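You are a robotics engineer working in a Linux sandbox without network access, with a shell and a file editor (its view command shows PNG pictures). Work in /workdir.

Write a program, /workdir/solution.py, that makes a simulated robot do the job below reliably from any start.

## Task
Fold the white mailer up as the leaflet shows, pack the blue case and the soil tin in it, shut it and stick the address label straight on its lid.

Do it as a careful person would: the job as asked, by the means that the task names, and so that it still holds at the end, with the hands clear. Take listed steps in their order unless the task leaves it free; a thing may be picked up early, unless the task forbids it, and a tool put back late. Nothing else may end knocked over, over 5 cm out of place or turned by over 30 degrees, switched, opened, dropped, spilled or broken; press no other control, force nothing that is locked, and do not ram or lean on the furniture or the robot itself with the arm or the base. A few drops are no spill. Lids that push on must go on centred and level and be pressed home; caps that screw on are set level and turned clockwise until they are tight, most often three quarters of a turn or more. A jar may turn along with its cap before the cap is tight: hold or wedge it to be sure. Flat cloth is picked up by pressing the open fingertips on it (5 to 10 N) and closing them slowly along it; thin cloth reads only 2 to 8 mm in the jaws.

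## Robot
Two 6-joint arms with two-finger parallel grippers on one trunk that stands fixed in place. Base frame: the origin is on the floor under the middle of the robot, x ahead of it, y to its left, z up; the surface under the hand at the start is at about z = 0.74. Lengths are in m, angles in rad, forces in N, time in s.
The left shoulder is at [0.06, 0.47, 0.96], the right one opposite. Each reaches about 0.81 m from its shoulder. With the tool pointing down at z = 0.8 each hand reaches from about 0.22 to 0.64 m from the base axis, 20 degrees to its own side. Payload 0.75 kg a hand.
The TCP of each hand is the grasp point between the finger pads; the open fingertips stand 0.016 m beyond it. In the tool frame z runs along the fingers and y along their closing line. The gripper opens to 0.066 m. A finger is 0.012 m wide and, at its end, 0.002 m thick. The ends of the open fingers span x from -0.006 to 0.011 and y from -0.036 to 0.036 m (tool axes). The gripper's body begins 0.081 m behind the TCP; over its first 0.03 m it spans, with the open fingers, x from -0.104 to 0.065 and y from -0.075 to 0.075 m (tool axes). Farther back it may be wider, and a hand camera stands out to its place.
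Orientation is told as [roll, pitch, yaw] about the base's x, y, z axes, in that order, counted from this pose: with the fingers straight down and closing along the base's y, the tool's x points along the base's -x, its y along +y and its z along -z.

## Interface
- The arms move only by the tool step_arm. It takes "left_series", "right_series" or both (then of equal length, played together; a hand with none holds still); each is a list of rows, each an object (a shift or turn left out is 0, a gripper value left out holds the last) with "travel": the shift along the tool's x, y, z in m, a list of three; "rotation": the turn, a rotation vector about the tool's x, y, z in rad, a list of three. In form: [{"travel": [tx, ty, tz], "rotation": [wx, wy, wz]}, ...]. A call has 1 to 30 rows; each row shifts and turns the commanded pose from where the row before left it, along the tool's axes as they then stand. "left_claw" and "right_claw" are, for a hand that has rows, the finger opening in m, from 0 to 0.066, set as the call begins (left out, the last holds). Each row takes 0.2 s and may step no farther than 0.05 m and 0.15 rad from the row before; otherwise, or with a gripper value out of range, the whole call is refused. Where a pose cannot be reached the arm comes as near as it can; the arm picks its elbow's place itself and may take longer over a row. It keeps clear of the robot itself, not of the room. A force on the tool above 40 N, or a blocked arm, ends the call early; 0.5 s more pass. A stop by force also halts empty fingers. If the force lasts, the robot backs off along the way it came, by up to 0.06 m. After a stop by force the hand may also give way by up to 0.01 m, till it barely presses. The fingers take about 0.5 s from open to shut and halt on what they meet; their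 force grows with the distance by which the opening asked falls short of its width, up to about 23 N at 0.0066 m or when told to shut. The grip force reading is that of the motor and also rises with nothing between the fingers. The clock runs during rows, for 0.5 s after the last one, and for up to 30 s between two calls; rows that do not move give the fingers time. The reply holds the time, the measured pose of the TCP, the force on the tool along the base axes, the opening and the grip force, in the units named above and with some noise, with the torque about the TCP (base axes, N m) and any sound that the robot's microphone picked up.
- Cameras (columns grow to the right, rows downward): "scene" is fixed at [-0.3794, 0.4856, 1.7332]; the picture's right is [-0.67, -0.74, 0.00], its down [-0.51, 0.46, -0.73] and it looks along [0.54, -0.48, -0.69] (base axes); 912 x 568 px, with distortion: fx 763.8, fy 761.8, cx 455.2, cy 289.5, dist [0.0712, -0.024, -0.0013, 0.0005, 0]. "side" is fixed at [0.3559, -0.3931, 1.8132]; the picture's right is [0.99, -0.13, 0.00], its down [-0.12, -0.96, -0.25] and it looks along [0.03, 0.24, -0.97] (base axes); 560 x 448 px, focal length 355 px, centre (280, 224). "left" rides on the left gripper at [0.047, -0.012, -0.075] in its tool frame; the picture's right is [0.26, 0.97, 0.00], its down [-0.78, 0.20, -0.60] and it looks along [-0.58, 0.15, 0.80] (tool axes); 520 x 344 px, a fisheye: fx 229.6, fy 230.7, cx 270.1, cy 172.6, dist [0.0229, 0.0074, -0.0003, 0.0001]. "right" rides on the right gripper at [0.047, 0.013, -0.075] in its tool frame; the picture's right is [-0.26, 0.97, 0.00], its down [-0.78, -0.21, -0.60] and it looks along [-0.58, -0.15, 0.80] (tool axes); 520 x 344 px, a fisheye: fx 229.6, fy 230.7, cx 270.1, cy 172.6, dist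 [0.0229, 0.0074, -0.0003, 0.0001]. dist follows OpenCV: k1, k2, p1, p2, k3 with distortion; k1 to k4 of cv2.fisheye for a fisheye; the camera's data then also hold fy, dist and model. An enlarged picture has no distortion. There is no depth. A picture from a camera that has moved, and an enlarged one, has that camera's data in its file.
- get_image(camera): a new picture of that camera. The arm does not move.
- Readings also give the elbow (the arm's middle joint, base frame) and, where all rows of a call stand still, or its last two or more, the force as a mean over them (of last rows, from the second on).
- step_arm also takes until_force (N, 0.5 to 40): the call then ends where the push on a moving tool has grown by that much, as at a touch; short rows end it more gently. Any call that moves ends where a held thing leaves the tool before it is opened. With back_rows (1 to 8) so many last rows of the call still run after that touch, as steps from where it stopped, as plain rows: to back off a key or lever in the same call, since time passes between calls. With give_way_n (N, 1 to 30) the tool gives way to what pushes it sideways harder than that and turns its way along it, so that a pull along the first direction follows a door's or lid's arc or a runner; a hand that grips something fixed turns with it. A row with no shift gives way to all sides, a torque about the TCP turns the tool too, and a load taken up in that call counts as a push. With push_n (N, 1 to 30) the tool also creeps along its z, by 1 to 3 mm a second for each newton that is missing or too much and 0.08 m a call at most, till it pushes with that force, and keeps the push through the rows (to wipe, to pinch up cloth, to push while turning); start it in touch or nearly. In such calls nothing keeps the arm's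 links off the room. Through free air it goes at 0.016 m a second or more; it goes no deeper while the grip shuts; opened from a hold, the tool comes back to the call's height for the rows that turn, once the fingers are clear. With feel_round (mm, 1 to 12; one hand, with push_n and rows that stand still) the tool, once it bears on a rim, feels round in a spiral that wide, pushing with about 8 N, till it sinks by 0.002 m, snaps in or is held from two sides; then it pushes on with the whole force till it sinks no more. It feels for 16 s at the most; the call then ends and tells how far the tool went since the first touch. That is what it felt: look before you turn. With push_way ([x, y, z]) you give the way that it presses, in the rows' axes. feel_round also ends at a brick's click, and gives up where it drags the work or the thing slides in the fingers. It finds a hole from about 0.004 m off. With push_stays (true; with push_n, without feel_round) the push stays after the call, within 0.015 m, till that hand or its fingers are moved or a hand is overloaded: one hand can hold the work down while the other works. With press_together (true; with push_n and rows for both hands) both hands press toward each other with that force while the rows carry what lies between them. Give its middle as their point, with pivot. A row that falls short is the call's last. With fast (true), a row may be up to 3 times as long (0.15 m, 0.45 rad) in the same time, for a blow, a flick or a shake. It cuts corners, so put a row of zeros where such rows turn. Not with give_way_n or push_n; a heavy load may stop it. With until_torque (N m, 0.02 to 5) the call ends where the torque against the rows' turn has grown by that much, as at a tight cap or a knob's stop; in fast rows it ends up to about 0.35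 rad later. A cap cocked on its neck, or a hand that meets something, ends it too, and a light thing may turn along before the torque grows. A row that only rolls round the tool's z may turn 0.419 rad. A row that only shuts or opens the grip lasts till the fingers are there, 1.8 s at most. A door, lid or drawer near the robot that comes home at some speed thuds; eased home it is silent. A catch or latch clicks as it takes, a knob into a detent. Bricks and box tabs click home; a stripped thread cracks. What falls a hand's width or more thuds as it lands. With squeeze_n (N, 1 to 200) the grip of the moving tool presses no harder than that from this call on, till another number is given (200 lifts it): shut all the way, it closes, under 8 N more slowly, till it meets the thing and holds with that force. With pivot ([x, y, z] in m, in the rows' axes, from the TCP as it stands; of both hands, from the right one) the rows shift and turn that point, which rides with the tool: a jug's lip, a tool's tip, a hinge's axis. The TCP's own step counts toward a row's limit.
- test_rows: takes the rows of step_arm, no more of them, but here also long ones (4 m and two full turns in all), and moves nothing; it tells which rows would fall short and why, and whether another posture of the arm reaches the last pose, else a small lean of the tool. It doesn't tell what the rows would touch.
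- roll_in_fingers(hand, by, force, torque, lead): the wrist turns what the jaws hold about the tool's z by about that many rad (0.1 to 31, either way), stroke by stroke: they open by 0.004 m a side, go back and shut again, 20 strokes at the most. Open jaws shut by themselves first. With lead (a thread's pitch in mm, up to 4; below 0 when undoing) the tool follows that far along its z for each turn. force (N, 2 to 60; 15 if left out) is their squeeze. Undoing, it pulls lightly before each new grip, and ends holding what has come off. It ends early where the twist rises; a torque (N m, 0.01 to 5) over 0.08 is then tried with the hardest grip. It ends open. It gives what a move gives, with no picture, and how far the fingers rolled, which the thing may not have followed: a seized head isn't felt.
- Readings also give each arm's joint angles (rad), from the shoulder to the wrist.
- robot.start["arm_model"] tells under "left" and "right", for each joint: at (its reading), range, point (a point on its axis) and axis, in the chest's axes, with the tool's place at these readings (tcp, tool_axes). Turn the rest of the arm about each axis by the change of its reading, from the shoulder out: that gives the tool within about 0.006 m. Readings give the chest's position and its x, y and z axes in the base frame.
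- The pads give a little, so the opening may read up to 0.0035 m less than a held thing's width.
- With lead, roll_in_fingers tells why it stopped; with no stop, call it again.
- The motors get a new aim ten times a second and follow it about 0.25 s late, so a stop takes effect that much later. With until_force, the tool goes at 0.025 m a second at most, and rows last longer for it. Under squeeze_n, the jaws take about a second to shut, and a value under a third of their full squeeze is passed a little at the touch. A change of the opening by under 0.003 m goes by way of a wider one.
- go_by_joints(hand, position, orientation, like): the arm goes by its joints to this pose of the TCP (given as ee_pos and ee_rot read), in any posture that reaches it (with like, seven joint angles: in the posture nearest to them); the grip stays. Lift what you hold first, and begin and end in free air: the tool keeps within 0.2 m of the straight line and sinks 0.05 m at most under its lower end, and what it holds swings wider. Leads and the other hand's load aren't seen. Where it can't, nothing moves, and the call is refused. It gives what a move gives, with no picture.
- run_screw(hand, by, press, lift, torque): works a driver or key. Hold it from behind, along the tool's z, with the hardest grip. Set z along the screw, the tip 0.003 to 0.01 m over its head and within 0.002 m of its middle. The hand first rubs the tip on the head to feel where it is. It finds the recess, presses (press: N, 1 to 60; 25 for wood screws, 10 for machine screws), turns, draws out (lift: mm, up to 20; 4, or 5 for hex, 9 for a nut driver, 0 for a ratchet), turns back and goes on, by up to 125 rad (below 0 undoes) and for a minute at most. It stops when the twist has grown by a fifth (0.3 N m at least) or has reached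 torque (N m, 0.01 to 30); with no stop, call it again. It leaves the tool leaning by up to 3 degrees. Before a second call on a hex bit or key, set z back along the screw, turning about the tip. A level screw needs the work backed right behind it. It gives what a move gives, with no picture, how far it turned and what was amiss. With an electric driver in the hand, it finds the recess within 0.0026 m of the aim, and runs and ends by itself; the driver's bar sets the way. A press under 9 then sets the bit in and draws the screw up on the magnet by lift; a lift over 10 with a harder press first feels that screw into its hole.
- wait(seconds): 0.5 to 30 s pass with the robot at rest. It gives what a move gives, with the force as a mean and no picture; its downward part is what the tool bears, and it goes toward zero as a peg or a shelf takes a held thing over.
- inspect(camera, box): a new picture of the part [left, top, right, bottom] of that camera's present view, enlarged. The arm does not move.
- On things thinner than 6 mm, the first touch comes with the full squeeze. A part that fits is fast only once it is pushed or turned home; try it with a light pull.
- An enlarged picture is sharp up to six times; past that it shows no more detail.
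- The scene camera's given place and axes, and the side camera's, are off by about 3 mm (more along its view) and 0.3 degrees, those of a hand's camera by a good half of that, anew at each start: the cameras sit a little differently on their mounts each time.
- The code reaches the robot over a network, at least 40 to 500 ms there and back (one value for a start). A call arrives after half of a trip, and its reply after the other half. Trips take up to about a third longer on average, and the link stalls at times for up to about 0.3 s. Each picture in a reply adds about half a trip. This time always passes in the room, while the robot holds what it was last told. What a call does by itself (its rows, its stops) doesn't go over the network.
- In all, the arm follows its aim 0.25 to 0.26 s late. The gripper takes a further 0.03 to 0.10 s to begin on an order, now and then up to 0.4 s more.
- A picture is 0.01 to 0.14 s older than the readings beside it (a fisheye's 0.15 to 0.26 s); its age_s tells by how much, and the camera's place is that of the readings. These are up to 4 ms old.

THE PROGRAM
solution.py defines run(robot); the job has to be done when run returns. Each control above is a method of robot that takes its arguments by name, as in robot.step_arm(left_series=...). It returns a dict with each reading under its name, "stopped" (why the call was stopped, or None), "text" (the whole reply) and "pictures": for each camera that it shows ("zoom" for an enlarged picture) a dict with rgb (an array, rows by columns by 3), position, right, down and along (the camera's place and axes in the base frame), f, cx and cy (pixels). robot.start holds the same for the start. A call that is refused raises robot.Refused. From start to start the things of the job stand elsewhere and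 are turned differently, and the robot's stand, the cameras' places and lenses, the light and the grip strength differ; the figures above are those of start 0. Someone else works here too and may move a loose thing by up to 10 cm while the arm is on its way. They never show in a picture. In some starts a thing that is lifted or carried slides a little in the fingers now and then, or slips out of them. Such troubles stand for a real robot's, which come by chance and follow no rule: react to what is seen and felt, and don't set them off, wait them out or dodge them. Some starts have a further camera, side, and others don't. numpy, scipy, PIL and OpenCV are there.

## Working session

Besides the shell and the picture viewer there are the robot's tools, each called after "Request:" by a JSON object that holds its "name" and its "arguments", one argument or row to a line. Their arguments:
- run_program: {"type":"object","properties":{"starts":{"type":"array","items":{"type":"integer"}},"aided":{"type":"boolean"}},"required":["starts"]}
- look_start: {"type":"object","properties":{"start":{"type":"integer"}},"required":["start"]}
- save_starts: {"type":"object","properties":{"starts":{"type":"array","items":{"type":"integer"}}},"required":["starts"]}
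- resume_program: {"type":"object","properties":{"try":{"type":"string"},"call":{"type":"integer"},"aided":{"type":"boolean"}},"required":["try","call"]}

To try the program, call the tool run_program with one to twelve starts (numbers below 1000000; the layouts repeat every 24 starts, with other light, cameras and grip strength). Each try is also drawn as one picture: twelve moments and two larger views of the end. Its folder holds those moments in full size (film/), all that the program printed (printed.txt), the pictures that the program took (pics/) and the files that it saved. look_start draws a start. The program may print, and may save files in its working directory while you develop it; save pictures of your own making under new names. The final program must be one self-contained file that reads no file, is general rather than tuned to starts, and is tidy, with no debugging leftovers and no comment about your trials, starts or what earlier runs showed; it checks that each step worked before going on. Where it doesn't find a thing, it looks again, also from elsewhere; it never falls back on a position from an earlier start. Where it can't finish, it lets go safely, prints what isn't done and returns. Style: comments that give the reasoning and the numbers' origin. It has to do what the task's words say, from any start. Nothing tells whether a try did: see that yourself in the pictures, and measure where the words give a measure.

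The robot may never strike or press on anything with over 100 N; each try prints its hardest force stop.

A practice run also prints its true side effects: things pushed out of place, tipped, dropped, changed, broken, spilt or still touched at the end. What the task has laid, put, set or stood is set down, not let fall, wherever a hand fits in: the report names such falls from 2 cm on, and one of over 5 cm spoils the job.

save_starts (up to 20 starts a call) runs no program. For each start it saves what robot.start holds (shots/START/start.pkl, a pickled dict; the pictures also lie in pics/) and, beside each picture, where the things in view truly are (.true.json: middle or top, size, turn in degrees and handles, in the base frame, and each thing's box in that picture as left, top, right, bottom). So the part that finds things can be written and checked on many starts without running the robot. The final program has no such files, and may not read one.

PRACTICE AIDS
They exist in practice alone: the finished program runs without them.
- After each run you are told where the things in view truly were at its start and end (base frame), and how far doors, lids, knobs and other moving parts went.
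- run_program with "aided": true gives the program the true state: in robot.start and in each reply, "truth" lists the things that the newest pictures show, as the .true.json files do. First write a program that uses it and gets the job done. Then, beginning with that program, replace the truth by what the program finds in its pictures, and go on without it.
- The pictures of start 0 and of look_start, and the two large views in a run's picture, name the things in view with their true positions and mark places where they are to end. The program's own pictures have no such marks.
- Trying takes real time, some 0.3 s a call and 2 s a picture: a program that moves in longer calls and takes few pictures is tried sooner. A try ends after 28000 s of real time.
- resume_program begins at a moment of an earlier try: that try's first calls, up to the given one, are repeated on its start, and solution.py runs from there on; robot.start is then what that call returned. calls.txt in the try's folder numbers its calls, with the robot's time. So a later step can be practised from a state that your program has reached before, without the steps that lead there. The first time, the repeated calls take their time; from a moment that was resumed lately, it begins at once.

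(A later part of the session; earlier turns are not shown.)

```bash
cd /workdir/dev; cat fold.py L.py B.py
```

```text
from bot import *
SG={'right':1,'left':-1}; OTHER={'right':'left','left':'right'}
class Dry(Bot):
    """no robot: prints clearances of every move"""
    def __init__(s,x,y,yaw):
        class R: start=pickle.load(open('/workdir/shots/14/start.pkl','rb'))
        Bot.__init__(s,R); s.frame(x,y,yaw); s.A={}; s.dry=True; s.acc=None
    def save(s,n): pass
    def reframe(s,*a): pass
    def check(s,Q,claw): pass
    def snap(s,*a,**k): pass
    def play(s,Q,claw={},learn=False,kw={}):
        if s.acc is None: s.acc=dict(hh=99,el=180,w5=180,w6=0,x=999,hit={})
        c=s.acc
        for h,g in claw.items(): s.arm[h].claw=s.arm[h].gap=g
        for i in range(len(next(iter(Q.values())))):
            C={}
            for h,a in s.arm.items():
                if h in Q: a.q=Q[h][i].copy(); a.goal=a.q.copy()
                p,R=s.tip(h,np.zeros(3)); C[h]=geo.cloud(p,R,a.claw)
                if h in Q and hasattr(s,'sweep'): s.sweep.append(C[h])
                if h in Q:
                    d=np.degrees(a.q); c['el']=min(c['el'],d[2]);c['w5']=min(c['w5'],abs(d[4]));c['w6']=max(c['w6'],abs(d[5]),abs(d[3]))
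                    c['x']=min(c['x'],geo.cloud(*a.pose(),a.claw)[:,0].min())
                pn=geo.panels(s.A)
                for k,P in geo.parts(a.claw).items():
                    P=p+P@R.T
                    if k[0]=='f': P=P[((P-p)@R)[:,2]<4]
                    else: c['hit'][h[0]+' low']=min(c['hit'].get(h[0]+' low',999),P[:,2].min())
                    if P[:,2].min()>240: continue
                    for n,x in pn.items():
                        if n in getattr(s,'skip',()): continue
                        d=geo.sdist(x,P).min()
                        if d<5: kk=f'{h[0]} {k}-{n}'; c['hit'][kk]=min(c['hit'].get(kk,9),d)
            c['hh']=min(c['hh'],cKDTree(C['left']).query(C['right'],distance_upper_bound=99)[0].min())
    def show(s,tag='',*a,**k):
        if s.acc: c=s.acc; print(tag,' '.join(f'{k}={v:.0f}' for k,v in c.items() if k!='hit'),'|',', '.join(f'{k} {v:.0f}' for k,v in c['hit'].items() if ('low' not in k or v<45) and not (k[2]=='f' and k[-2:] in ('FE','OW','WT','IW'))))
        s.acc=None
def corner(R,toward,gap):
    """lower corner of the fingertip that lies toward a direction"""
    p=tipof(R,toward,gap); p[0]=2.5-6*np.clip(R[2,0]/.1,-1,1); return p
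def FLAP(n):
    s=1 if n[0]=='R' else -1
    if n=='FW': return np.array([-42,-59,1.5]),-Y,58.3
    if n=='TF': return np.array([48,231.5,1.5]),Y,53.
    x,y,L={'FE':(90,-82,56.3),'BE':(90,82,56.3),'IW':(158,0,58.),'LW':(82.5,183,50.)}[n[1:]]
    return np.array([s*x,y,1.5]),s*X,L
ZT={'right':3.7,'left':2.8}
def upright(out,big,tilt=0,twist=0,toward=None):
    """closing line along out; tilt>0: body leans outward; twist: body leans along the hinge toward `toward`"""
    ax=np.cross(out,Z); w=np.cross(Z,toward)*np.radians(twist) if twist else np.zeros(3)
    return turn(-ax*np.radians(tilt))@turn(w)@tool(-Z,out,big)
def lift(b,h,n,*a):
    for dt in(0,-.7,.7,-1.4):
        if lift1(b,h,n,*a,dt=dt): return
        b.reframe()
    raise SystemExit
def lift1(b,h,n,big,toward,tw0=0,tw1=0,angle=36,dt=0):
    c,out,L=FLAP(n); gap=min(66,L+11); t0=np.degrees(2.8/(gap+2))+dt; H=[h]
    R0=upright(out,big,t0,tw0,toward); hi={h:corner(R0,-out,gap)}; p=c+out*(L-gap+3); p[2]=ZT[h]
    b.go(**{h:[(p+65*Z,R0),p+25*Z]},claw={h:gap},pt=hi,push={h:(0,0,0)})
    b.go(**{h:p+4*Z},pt=hi,step=12)
    b.go(**{h:p},pt=hi,step=2,push={h:(0,0,-11)},hold=1)
    hi={h:corner(R0,-out,gap-9)};dry=hasattr(b,'dry')
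    b.go(**{h:p},pt=hi,step=2,claw={h:gap-(9 if dry else 26)},hold=4,kw={'squeeze_n':6.5}); g=b.arm[h].gap
    b.arm[h].claw=g
    b.go(**{h:(p,upright(out,big,t0-angle,tw1,toward))},pt=hi,rstep=.1); b.show(f'up {n} g{g:.1f}',H,hi); ok=b.arm[h].gap>gap-20
    p,R=b.tip(h,TIP,True)
    b.go(**{h:p+3*Z},push={h:(0,0,0)},claw={h:min(66,b.arm[h].gap+8)},hold=1,kw={'squeeze_n':200})
    b.go(**{h:[p+3*Z-25*R[:,2]+10*Z,(p+55*Z,R0)]},step=15)
    if hasattr(b,'dry'): b.A[n]=12
    return ok
def hold(b,h,p,az,tilt,flip=0,gap=40,F=10,up=70):
    R=lean(az,tilt,flip); k={h:corner(R,R[:,1],gap)*[1,0,1]}; p=np.array([*p,ZT[h]])
    b.go(**{h:[(p+up*Z,R),p+8*Z]},claw={h:gap},pt=k,push={h:(0,0,0)})
    b.go(**{h:p},pt=k,step=4,push={h:(0,0,-F)},hold=1)
def unhold(b,h,to=None,up=70):
    p=b.tip(h,TIP,True)[0]
    b.go(**{h:[p+10*Z,p+up*Z]+([to] if to else [])},push={h:(0,0,0)})
def fold(b,h,n,big,toward,tw=0,to=172,dwell=0,t1=25,rest=88):
    c,out,L=FLAP(n); H=[h]; gap=50; r=L-9
    Rr=lambda t:upright(out,big,t,tw,toward); R=Rr(10); lo={h:corner(R,out,gap)}; e=c+out*(L+7); e[2]=ZT[h]-2
    b.skip=(n,)
    b.go(**{h:[(e+65*Z,R),e+8*Z]},claw={h:gap},pt=lo,push={h:(0,0,0)})
    b.go(**{h:e+Z*.5},pt=lo,step=4,hold=1)
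    b.go(**{h:[c+out*(L-3)+Z*.5]+arc(c,out,L-4,4,45)+arc(c,out,r,45,80)},pt=lo,step=9)
    P=arc(c,out,r,80,to); lo={h:corner(R,out,26)}
    b.go(**{h:[P[0],P[0]]+[(p,Rr(10+(t1-10)*(i+1)/len(P))) for i,p in enumerate(P)]},pt=lo,step=12,hold=dwell*5,claw={h:26}); b.show('fold '+n,H,lo)
    P=arc(c,out,r+3,to,80)
    b.go(**{h:P+[P[-1]+25*Z+10*out]},pt=lo,step=20)
    if hasattr(b,'dry'): b.A[n]=rest
    b.skip=()
def drag(b,x,y,yaw):
    for k in range(3):
        y0=np.degrees(np.arctan2(b.Rb[1,0],b.Rb[0,0])); g=1 if hasattr(b,'dry') else 1.25
        if abs(yaw-y0)<2 and np.hypot(x-b.o[0],y-b.o[1])<7: return
        drag1(b,b.o[0]+g*(x-b.o[0]),b.o[1]+g*(y-b.o[1]),y0+g*(yaw-y0))
def drag1(b,x,y,yaw,d=138,F=5):
    y0=np.degrees(np.arctan2(b.Rb[1,0],b.Rb[0,0])); Q=rz(yaw-y0); t=b.Rb.T@(np.array([x,y,740.])-b.o)
    R={h:lean(90+SG[h]*60,10) for h in HANDS}; k={h:corner(R[h],R[h][:,1],24)*[1,0,1] for h in HANDS}
    if abs(yaw-y0)>.1: pass
    p={h:np.array([SG[h]*d,0,ZT[h]]) for h in HANDS}; D={h:Q@p[h]+t-p[h] for h in HANDS}
    b.go(**{h:[(p[h]+75*Z+SG[h]*15*X,R[h]),p[h]+8*Z] for h in HANDS},claw={h:24 for h in HANDS},push={h:(0,0,0) for h in HANDS},pt=k)
    b.go(**p,step=4,push={h:(0,0,-F) for h in HANDS},hold=1,pt=k)
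    b.go(**{h:(p[h]+D[h],Q@R[h]) for h in HANDS},step=8,rstep=.06,push={h:D[h]/max(np.linalg.norm(D[h]),5)*3-F*Z for h in HANDS},hold=1,pt=k); b.show('drag',pt=k)
    b.go(**{h:[p[h]+D[h]+10*Z,p[h]+D[h]+75*Z+SG[h]*15*X] for h in HANDS},push={h:(0,0,0) for h in HANDS},pt=k)
    if hasattr(b,'dry'): b.frame(x,y,yaw)
    b.reframe()
def curl(b,h,dwell=3):
    s=SG[h];out=s*X;n=h[0].upper()+'IW';b.skip=(n,);H=[h]
    R=upright(out,Y,10);lo={h:corner(R,out,50)};P=lambda *a:[np.array([s*x,0,z+ZT[h]-3.]) for x,z in a]
    b.go(**{h:[(P((223,66))[0],R)]+P((223,9))},claw={h:50},pt=lo,push={h:(0,0,0)})
    b.go(**{h:P((223,1.5))},pt=lo,step=4,hold=1)
    b.go(**{h:P((213,2),(205,18),(196,30))},pt=lo,step=9);b.show('c1',H,lo)
    b.go(**{h:[(P((180,26))[0],upright(out,Y,3)),(P((160,20))[0],upright(out,Y,-12))]},pt=lo,step=9,hold=3);b.show('c2',H,lo)
    b.go(**{h:[(P((148,52))[0],upright(out,Y,0))]},pt=lo,step=12);b.show('c2b',H,lo)
    lo={h:corner(R,out,26)};p=P((148,52),(148,52),(124,68),(112,55))
    b.go(**{h:[(q,upright(out,Y,t)) for q,t in zip(p,(0,0,5,10))]},pt=lo,step=12,claw={h:26});b.show('c3',H,lo)
    b.go(**{h:P((108,35),(110,13))},pt=lo,step=12,hold=dwell*5);b.show('c4',H,lo)
    b.go(**{h:P((108,40),(125,75),(150,110))},pt=lo,step=20);b.show('c5',H,lo)
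    b.skip=()
from fold import *
from seq import park,parks
def pose(s,out=0,fwd=0):
    """closing line along X, big mount to the front; body leans outward on side s and forward"""
    return rx(fwd)@ry(s*out)@tool(-Z,X,-Y)
def P3(b,h,x,y,z): return np.array([x,y,z+ZT[h]-3.])
def press(b,h,x,y,out=20,fwd=0,F=9,up=70,flip=0):
    R=pose(SG[h],out,fwd)@rz(flip); p=P3(b,h,x,y,3.5)
    b.go(**{h:[(p+up*Z,R),p+8*Z]},claw={h:0},push={h:(0,0,0)})
    b.go(**{h:p},step=4,push={h:(0,0,-F)},hold=1)
def earpose(b,h,sy,th,beta,r,e):
    s=SG[h];W=rx(sy*th)@ry(s*10)
    return P3(b,h,s*90,sy*59,1.5)+W@[0,sy*r,e],W@rx(sy*beta)@pose(s)
def wait(b,t):
    if not hasattr(b,'dry'): b.last=b.r.wait(seconds=t); b.calls+=1; b.save(f'c{b.calls}')
def grip(b,h,p,R,gap=36,N=14,back=50):
    b.fly(**{h:(p-back*R[:,2],R)},claw={h:gap}); b.go(**{h:p},step=15)
    b.go(**{h:p},claw={h:0},hold=4,kw={'squeeze_n':N}); b.show('gripped',[h])
def swing(b,h,sy,t0,t1,*g):
    n='BW' if sy>0 else 'FW'; b.skip=[x+n[0]+'E' for x in 'LR']+[n,'L','TF','LLW','RLW']*(sy>0)
    b.go(**{h:[earpose(b,h,sy,t,*g) for t in np.linspace(t0,t1,7)[1:]]},step=8); b.show('swing',[h]); b.skip=b.skip[:2]
    if hasattr(b,'dry'): b.A[n]=t1; b.go(**{h:earpose(b,h,sy,t1,*g)}); b.show('   end')
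G1=(-12,25,40);G2=(-60,36,30)
def away(b,h,y=0): b.fly(**{h:((SG[h]*150,y,135),pose(SG[h],8))})
def letgo(b,h,back=60,gap=30):
    p,R=b.tip(h,TIP,True)
    b.go(**{h:p},claw={h:gap},hold=2,push={h:(0,0,0)},kw={'squeeze_n':200}); b.go(**{h:p-back*R[:,2]},step=20); b.skip=()
def setA(b,**k):
    if hasattr(b,'dry'): b.A.update(k)
def ears(b):
    parks(b)
    for h in ('right','left'):
        S=h[0].upper(); s=SG[h]; o=OTHER[h]
        lift(b,h,S+'BE',Y,-Y,0,12); b.reframe()
        lift(b,h,S+'FE',Y,-Y); b.reframe()
        lift(b,h,S+'IW',Y,-Y); b.reframe(); park(b,h)
    for h in ('right','left'):
        S=h[0].upper(); s=SG[h]; o=OTHER[h]
        press(b,o,-s*72,0,22,flip=180); b.reframe()
        fold(b,h,S+'FE',Y,-Y,0,to=155,rest=80)
        fold(b,h,S+'BE',Y,-Y,0,to=155,rest=80); park(b,h)
        unhold(b,o); park(b,o); b.show('ears')
def earpt(b,h,sy,th,r=38,e=38,more=0):
    W=rx(sy*th)@ry(SG[h]*10); v=np.array([0,sy*r,e]); v=v*(1+more/np.linalg.norm(v))
    return P3(b,h,SG[h]*90,sy*59,1.5)+W@v
def stay(b,h): return b.tip(h,TIP,True)[0]
def crank(b,h,sy,f0,f1,to=92,dwell=0,out=12,down=12):
    s=SG[h]; o=OTHER[h]; n='BW' if sy>0 else 'FW'; b.skip=(h[0].upper()+n[0]+'E',)
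    Rt=lambda t:pose(s,out,f0+(f1-f0)*t/to)
    def F(t,el=None):
        ps=np.radians(t+45); return (0.62*np.radians(el if el is not None else 9+.39*t)+.04)/.054*np.array([0,-sy*np.sin(ps),np.cos(ps)])
    def to_(T,f):
        if hasattr(b,'dry'): b.A[n]=T[0]-10
        b.go(**{h:[(earpt(b,h,sy,t,more=1.5),Rt(t)) for t in T],o:stay(b,o)},step=6,push={h:f,o:-.7*f*[0,1,0]-down*Z},ramp=True)
        if hasattr(b,'dry'): b.show('sweep'); b.A[n]=T[-1]; b.go(**{h:earpt(b,h,sy,T[-1])})
        b.show('crank')
    grip(b,h,earpt(b,h,sy,0),Rt(0),N=11,back=50)
    for T in ((6,12),(22,32),(42,52,62),(72,82,to)): to_(T,F(T[-1]))
    if dwell: wait(b,dwell); b.show('dwelt',[h])
    to_((80,68,58),np.zeros(3)); setA(b,**{n:58})
    letgo(b,h); b.show('cranked')
def walls(b):
    b.fly(left=((-150,0,135),pose(-1,8)),right=((100,-20,135),lean(180,27,180)))
    hold(b,'right',(8,-26),180,27,180,gap=16,F=12); b.reframe()
    crank(b,'left',1,0,30,dwell=10); b.reframe()
    crank(b,'left',-1,0,0,to=85); b.reframe()
def holdfront(b):
    R=ry(-15)@tool(-Z,Y,-X); h='left'; k={h:tipof(R,-Y,50)}; b.skip=('FW',)
    b.fly(left=((-75,-80,110),R),claw={h:50}); b.go(left=[P3(b,h,-68,-110,70),P3(b,h,-58,-105,33)],pt=k,step=15)
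    b.go(left=P3(b,h,-58,-72,36),pt=k,step=8); b.show('pushed',[h])
    for g,y in((30,-65),(12,-61)): b.go(left=P3(b,h,-58,y+g/2-3,36),claw={h:g},hold=1,step=6)
    b.go(left=P3(b,h,-58,-60,36),claw={h:0},hold=3);setA(b,FW=88)
    b.go(left=P3(b,h,-58,-60,36),push={h:(0,2.5,-6)},hold=1); b.show('front held')
    unhold(b,'right',up=100); b.show('let go'); b.reframe()
def raise1(b,h,y=-15):
    s=SG[h];out=s*X;S=h[0].upper();b.skip=(S+'IW',S+'WT',S+'OW');H=[h];P=lambda *a:[P3(b,h,s*x,y,z) for x,z in a]
    R=pose(s,10);lo={h:corner(R,out,50)}
    b.go(**{h:[(P((223,110))[0],R)]+P((223,9))},claw={h:50},pt=lo,push={h:(0,0,0)})
    b.go(**{h:P((223,1.5))},pt=lo,step=4,hold=1)
    b.go(**{h:P((213,2),(205,18),(196,30),(180,52))},pt=lo,step=9);b.show('r1',H,lo)
    b.go(**{h:P((160,72),(130,92),(96,100))},pt=lo,step=12);b.show('r2',H,lo)
    b.go(**{h:[(p,pose(s,20)) for p in P((80,98),(65,90),(55,78))]},pt=lo,step=12);b.show('r3',H,lo)
    b.go(**{h:P((80,110),(120,140),(200,140))},pt=lo,step=25);b.show('r4',H,lo)
def roll(b,h,y=-15):
    s=SG[h];out=s*X;S=h[0].upper();H=[h];P=lambda *a:[P3(b,h,s*x,y,z) for x,z in a]
    R=pose(s,12);hi={h:corner(R,-out,66)}
    b.go(**{h:[(P((185,135))[0],R)]+P((180,80))},claw={h:66},pt=hi)
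    b.go(**{h:[(p,pose(s,o)) for p,o in zip(P((140,85),(100,98),(75,98),(55,85)),(15,22,25,25))]},pt=hi,step=12);b.show('v1',H,hi)
def vee(b,h,y=-15):
    s=SG[h];out=s*X;S=h[0].upper();H=[h];P=lambda *a:[P3(b,h,s*x,y,z) for x,z in a]
    for gap,o,x,z in((60,20,46,68),(54,12,46,52),(46,5,52,38),(35,0,61,28),(22,0,73,22)):
        R=pose(s,o);hi={h:tipof(R,-out,gap)}
        b.go(**{h:(P((x,z))[0],R)},claw={h:gap},pt=hi,step=6,hold=1);b.show('v',H,hi)
    b.go(**{h:P((89.5,20))},claw={h:0},step=6,hold=4);b.show('squeezed',H)
if __name__=='__main__':
    b=Dry(345,5,-90);parks(b);b.A=dict(RFE=80,LFE=80,RBE=80,LBE=80,RIW=10,LIW=10);walls(b);holdfront(b);raise1(b,'right');roll(b,'right');setA(b,BW=88);vee(b,'right')
from L import *
def M(t,k=.62): return k*np.radians(9+.42*t)
def overfold(b,h,n,big,toward,tw=0,to=168,dwell=1,t1=14,k=.28,down=13,rest=88,share=.6):
    c,out,L=FLAP(n); o=OTHER[h]; r=43; Rr=lambda t:upright(out,big,t,tw,toward); R=Rr(10); b.skip=(n,)
    lo={h:corner(R,out,50)}; e=c+out*(L+7); e[2]=ZT[h]-1.5
    b.go(**{h:[(e+65*Z,R),e+8*Z]},claw={h:50},pt=lo,push={h:(0,0,0)}); b.go(**{h:e},pt=lo,step=4,hold=1)
    def mv(P,t,g,f=1,**kw):
        a=np.radians(t); F=f*M(t,k)/r*1e3*(Z*np.cos(a)-out*np.sin(a)); lo={h:corner(R,out,g)}
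        b.go(**{h:P,o:stay(b,o)},pt=lo,claw={h:g},push={h:F,o:-share*F*[1,1,0]-down*Z},ramp=True,**kw); b.show(f'{n}{t}',pt=lo)
    U=lambda t:c+out*(L*np.cos(np.radians(t))-9)+Z*max(ZT[h]-3,L*np.sin(np.radians(t))-11)
    mv([U(t) for t in (10,20,30,40,50)],50,50,step=9)
    mv([U(60)]+arc(c,out,r,63,90),90,50,step=9)
    P=arc(c,out,r,90,130); mv([P[0]]+[(p,Rr(10+(t1-10)*(i+1)/len(P))) for i,p in enumerate(P)],130,26,step=12)
    mv(arc(c,out,r,130,to),to,26,step=12,hold=5*dwell)
    P=arc(c,out,r+2,to,80); mv(P,80,26,f=0,step=15)
    b.go(**{h:P[-1]+30*Z+12*out},pt={h:corner(R,out,26)},step=20); setA(b,**{n:rest}); b.skip=(); b.show('rest')
def swing(b,h,to=150,r=42,z=36,dwell=3):
    s=SG[h]; n=h[0].upper()+'FE'; b.skip=(n,)
    def P(f,up=0):
        Q=rz(s*f); return P3(b,h,s*90,-62,z+up)+Q@[s*r,0,0],Q@tool(-Z,Y,s*X)
    b.fly(**{h:P(0,45)},claw={h:30}); b.go(**{h:P(0)},step=15)
    b.go(**{h:P(0)},claw={h:0},hold=3); b.show('gripped',[h])
    for F in ((15,30,45),(60,75,90),(105,120,135,to)):
        b.go(**{h:[P(f) for f in F]},step=15,rstep=.14,hold=0 if F[-1]<to else 5*dwell); b.show('swung',[h])
    b.go(**{h:[P(f) for f in np.linspace(to,88,5)[1:]]},rstep=.14); setA(b,**{n:85})
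    b.go(**{h:P(88)},claw={h:20},hold=1); b.go(**{h:P(88,55)}); b.skip=(); b.show('ear')
def stage1(b):
    parks(b); lift(b,'right','RBE',Y,-Y,0,12); b.reframe()
    lift(b,'right','RIW',Y,-Y); b.reframe(); park(b,'right')
    lift(b,'left','LBE',Y,-Y,0,12); b.reframe(); lift(b,'left','LIW',Y,-Y); b.reframe(); park(b,'left')
    for h in ('right','left'):
        o=OTHER[h]; press(b,o,-SG[h]*72,20,22,flip=180); b.reframe()
        fold(b,h,h[0].upper()+'BE',Y,-Y,0,to=165,rest=85); park(b,h); unhold(b,o); park(b,o)
    drag(b,378,0,-90); parks(b); b.show('stage1')
def floor(b,h,x,y,F=12,gap=10):
    R=lean(90+90*SG[h],27,180); b.fly(**{h:((x+SG[h]*45,y,110),R)}); hold(b,h,(x,y),90+90*SG[h],27,180,gap=gap,F=F,up=75); b.reframe()
def leave(b,h): unhold(b,h,up=100); p,R=b.tip(h,TIP,True); b.go(**{h:(SG[h]*170,0,130)})
def stage2(b):
    b.fly(left=((-40,-80,120),tool(-Z,Y,-X)))
    lift(b,'left','FW',-X,-X); b.reframe(); b.go(left=(-70,-90,100))
    floor(b,'right',40,16,13)
    overfold(b,'left','FW',-X,-X,12); b.reframe()
    swing(b,'left'); b.go(left=(-170,-20,130)); leave(b,'right')
    floor(b,'left',-32,5); swing(b,'right'); b.go(right=(170,-20,130)); leave(b,'left'); b.show('stage2')
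def earp(b,h,th,phi,r=38,e=40):
    s=SG[h]; W=rx(th)@ry(-s*phi)
    return P3(b,h,s*90,59,1.5)+W@[s*e,r,0]
def stage3(b,to=92,phi=112,k=.35):
    h,o='left','right'; R=pose(1,17,10); p=P3(b,o,32,0,3.5)
    b.fly(right=(p+[20,-20,95],R),claw={o:0}); b.go(right=p+8*Z); b.go(right=p,step=4,push={o:(0,0,-13)},hold=1); b.reframe(); b.show('holder')
    crank2(b)
def Rt(t,f=83): return rx(t)@ry(f-90)@rx(-t)@pose(-1,0,min(-8+t,22+(t-30)*.1))
def crank2(b,to=86,phi=95):
    h,o='left','right'; b.skip=('LBE',)
    def F(t):
        ps=np.radians(t+45); return .25/.054*np.array([0,-np.sin(ps),np.cos(ps)])
    b.fly(left=((-120,60,120),Rt(0))); grip(b,h,earp(b,h,0,83,39,38),Rt(0),N=200,back=50)
    for T in ((6,12),(21,30),(40,50,60),(70,80,90)):
        f=F(T[-1]); setA(b,BW=T[0]-10)
        if T[0]==40: b.go(left=stay(b,h),claw={h:0},kw={'squeeze_n':11},hold=2); b.show('soft',[h])
        b.go(**{h:[(earp(b,h,t,83,38,37),Rt(t)) for t in T],o:stay(b,o)},step=6,push={h:f,o:-.7*f*[0,1,0]-13*Z},ramp=True); b.show('crank')
    setA(b,BW=to); t=90
    for i in range(3):
        if hasattr(b,'dry'): break
        e=to-ang(b,'back wall')
        if abs(e)<1.5: break
        t+=e; b.go(left=earp(b,h,t,83,38,37),step=4,hold=1); b.show('trim',[h])
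    b.go(left=stay(b,h),claw={h:0},kw={'squeeze_n':200},hold=2); b.show('firm',[h])
    p=stay(b,o); b.go(right=[p+10*Z,p+[12,-5,66],p+[130,-15,76]],push={o:(0,0,0)}); b.show('alone')
    p,R=b.tip(h,TIP,True); c=np.array([-90,59,0])
    b.go(left=[(c+rz(f)@(p-c),rz(f)@R) for f in (phi-83,)],push={h:(0,0,-6)},hold=2,ramp=True); b.show('twisted'); b.reframe()
def ears2(b):
    for h in ('left','right'):
        o=OTHER[h]; floor(b,o,SG[o]*25,50,gap=30); swing(b,h); b.fly(**{h:((SG[h]*170,-10,130),lean(90+90*SG[h],20,180))}); leave(b,o)
def pass1(b,h,y=-18):
    s=SG[h];out=s*X;S=h[0].upper();b.skip+=(S+'IW',S+'WT',S+'OW');H=[h];P=lambda *a:[P3(b,h,s*x,y,z) for x,z in a]
    R=pose(s,10,5);lo={h:corner(R,out,50)}
    b.go(**{h:[(P((223,110))[0],R)]+P((223,9))},claw={h:50},pt=lo,push={h:(0,0,0)})
    b.go(**{h:P((223,1.5))},pt=lo,step=4,hold=1)
    b.go(**{h:P((210,2),(203,18),(194,30),(178,50))},pt=lo,step=9);b.show('r1',H,lo)
    b.go(**{h:P((158,70),(128,90),(96,98))},pt=lo,step=14);b.show('r2',H,lo)
    lo={h:corner(R,out,32)}
    b.go(**{h:[(p,pose(s,20,5)) for p in P((78,97),(62,88),(50,72))]},pt=lo,step=12,claw={h:32},hold=5);b.show('r3',H,lo)
    b.go(**{h:P((70,100),(110,135),(200,140))},pt=lo,step=30);b.show('r4',H,lo)
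def pass2(b,h,y=-18):
    s=SG[h];out=s*X;S=h[0].upper();H=[h];P=lambda *a:[P3(b,h,s*x,y,z) for x,z in a]
    R=pose(s,20,5);hi={h:corner(R,-out,66)}
    b.go(**{h:[(P((160,125))[0],R)]+P((155,82))},claw={h:66},pt=hi)
    b.go(**{h:P((120,85),(85,88),(62,84),(50,74))},pt=hi,step=12);b.show('v1',H,hi)
    for gap,o,x,z in((58,18,46,60),(52,12,48,46),(44,5,55,33),(38,0,59,20),(32,0,65,10)):
        R=pose(s,o,5);hi={h:tipof(R,-out,gap)}
        b.go(**{h:(P((x,z))[0],R)},claw={h:gap},pt=hi,step=7);b.show('v',H,hi)
    b.go(**{h:P((87,12))},claw={h:0},step=3,hold=2);b.show('squeezed',H)
    b.go(**{h:P((89,12))},claw={h:16},hold=1)
    b.go(**{h:P((89,72))},step=20); b.go(**{h:P((88,70))},claw={h:3},hold=1)
    b.go(**{h:P((88,61))},step=3,push={h:(0,0,-8)},hold=2); b.show('press',H)
    b.go(**{h:P((88,80))},push={h:(0,0,0)})
def holdside(b,h,y=-18,F=8,fwd=5):
    s=SG[h]; R=pose(s,0,fwd); p=P3(b,h,s*89.5,y,38)
    b.go(**{h:[(p+45*Z,R),p]},claw={h:28},step=20)
    b.go(**{h:p},claw={h:0},hold=3); b.go(**{h:p},push={h:(0,0,-F)},hold=1); b.show('holds',[h]); b.reframe()
def unside(b,h):
    p=stay(b,h); b.go(**{h:p},claw={h:28},push={h:(0,0,0)},hold=1); b.go(**{h:[p+45*Z,p+[SG[h]*80,0,90]]})
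if __name__=='__main__':
    b=Dry(390,0,-90);parks(b);b.A=dict(RBE=85,LBE=85,RIW=10,LIW=10,FW=82,LFE=85,RFE=85);b.acc=None;stage3(b);pass1(b,'right');pass2(b,'right')
```

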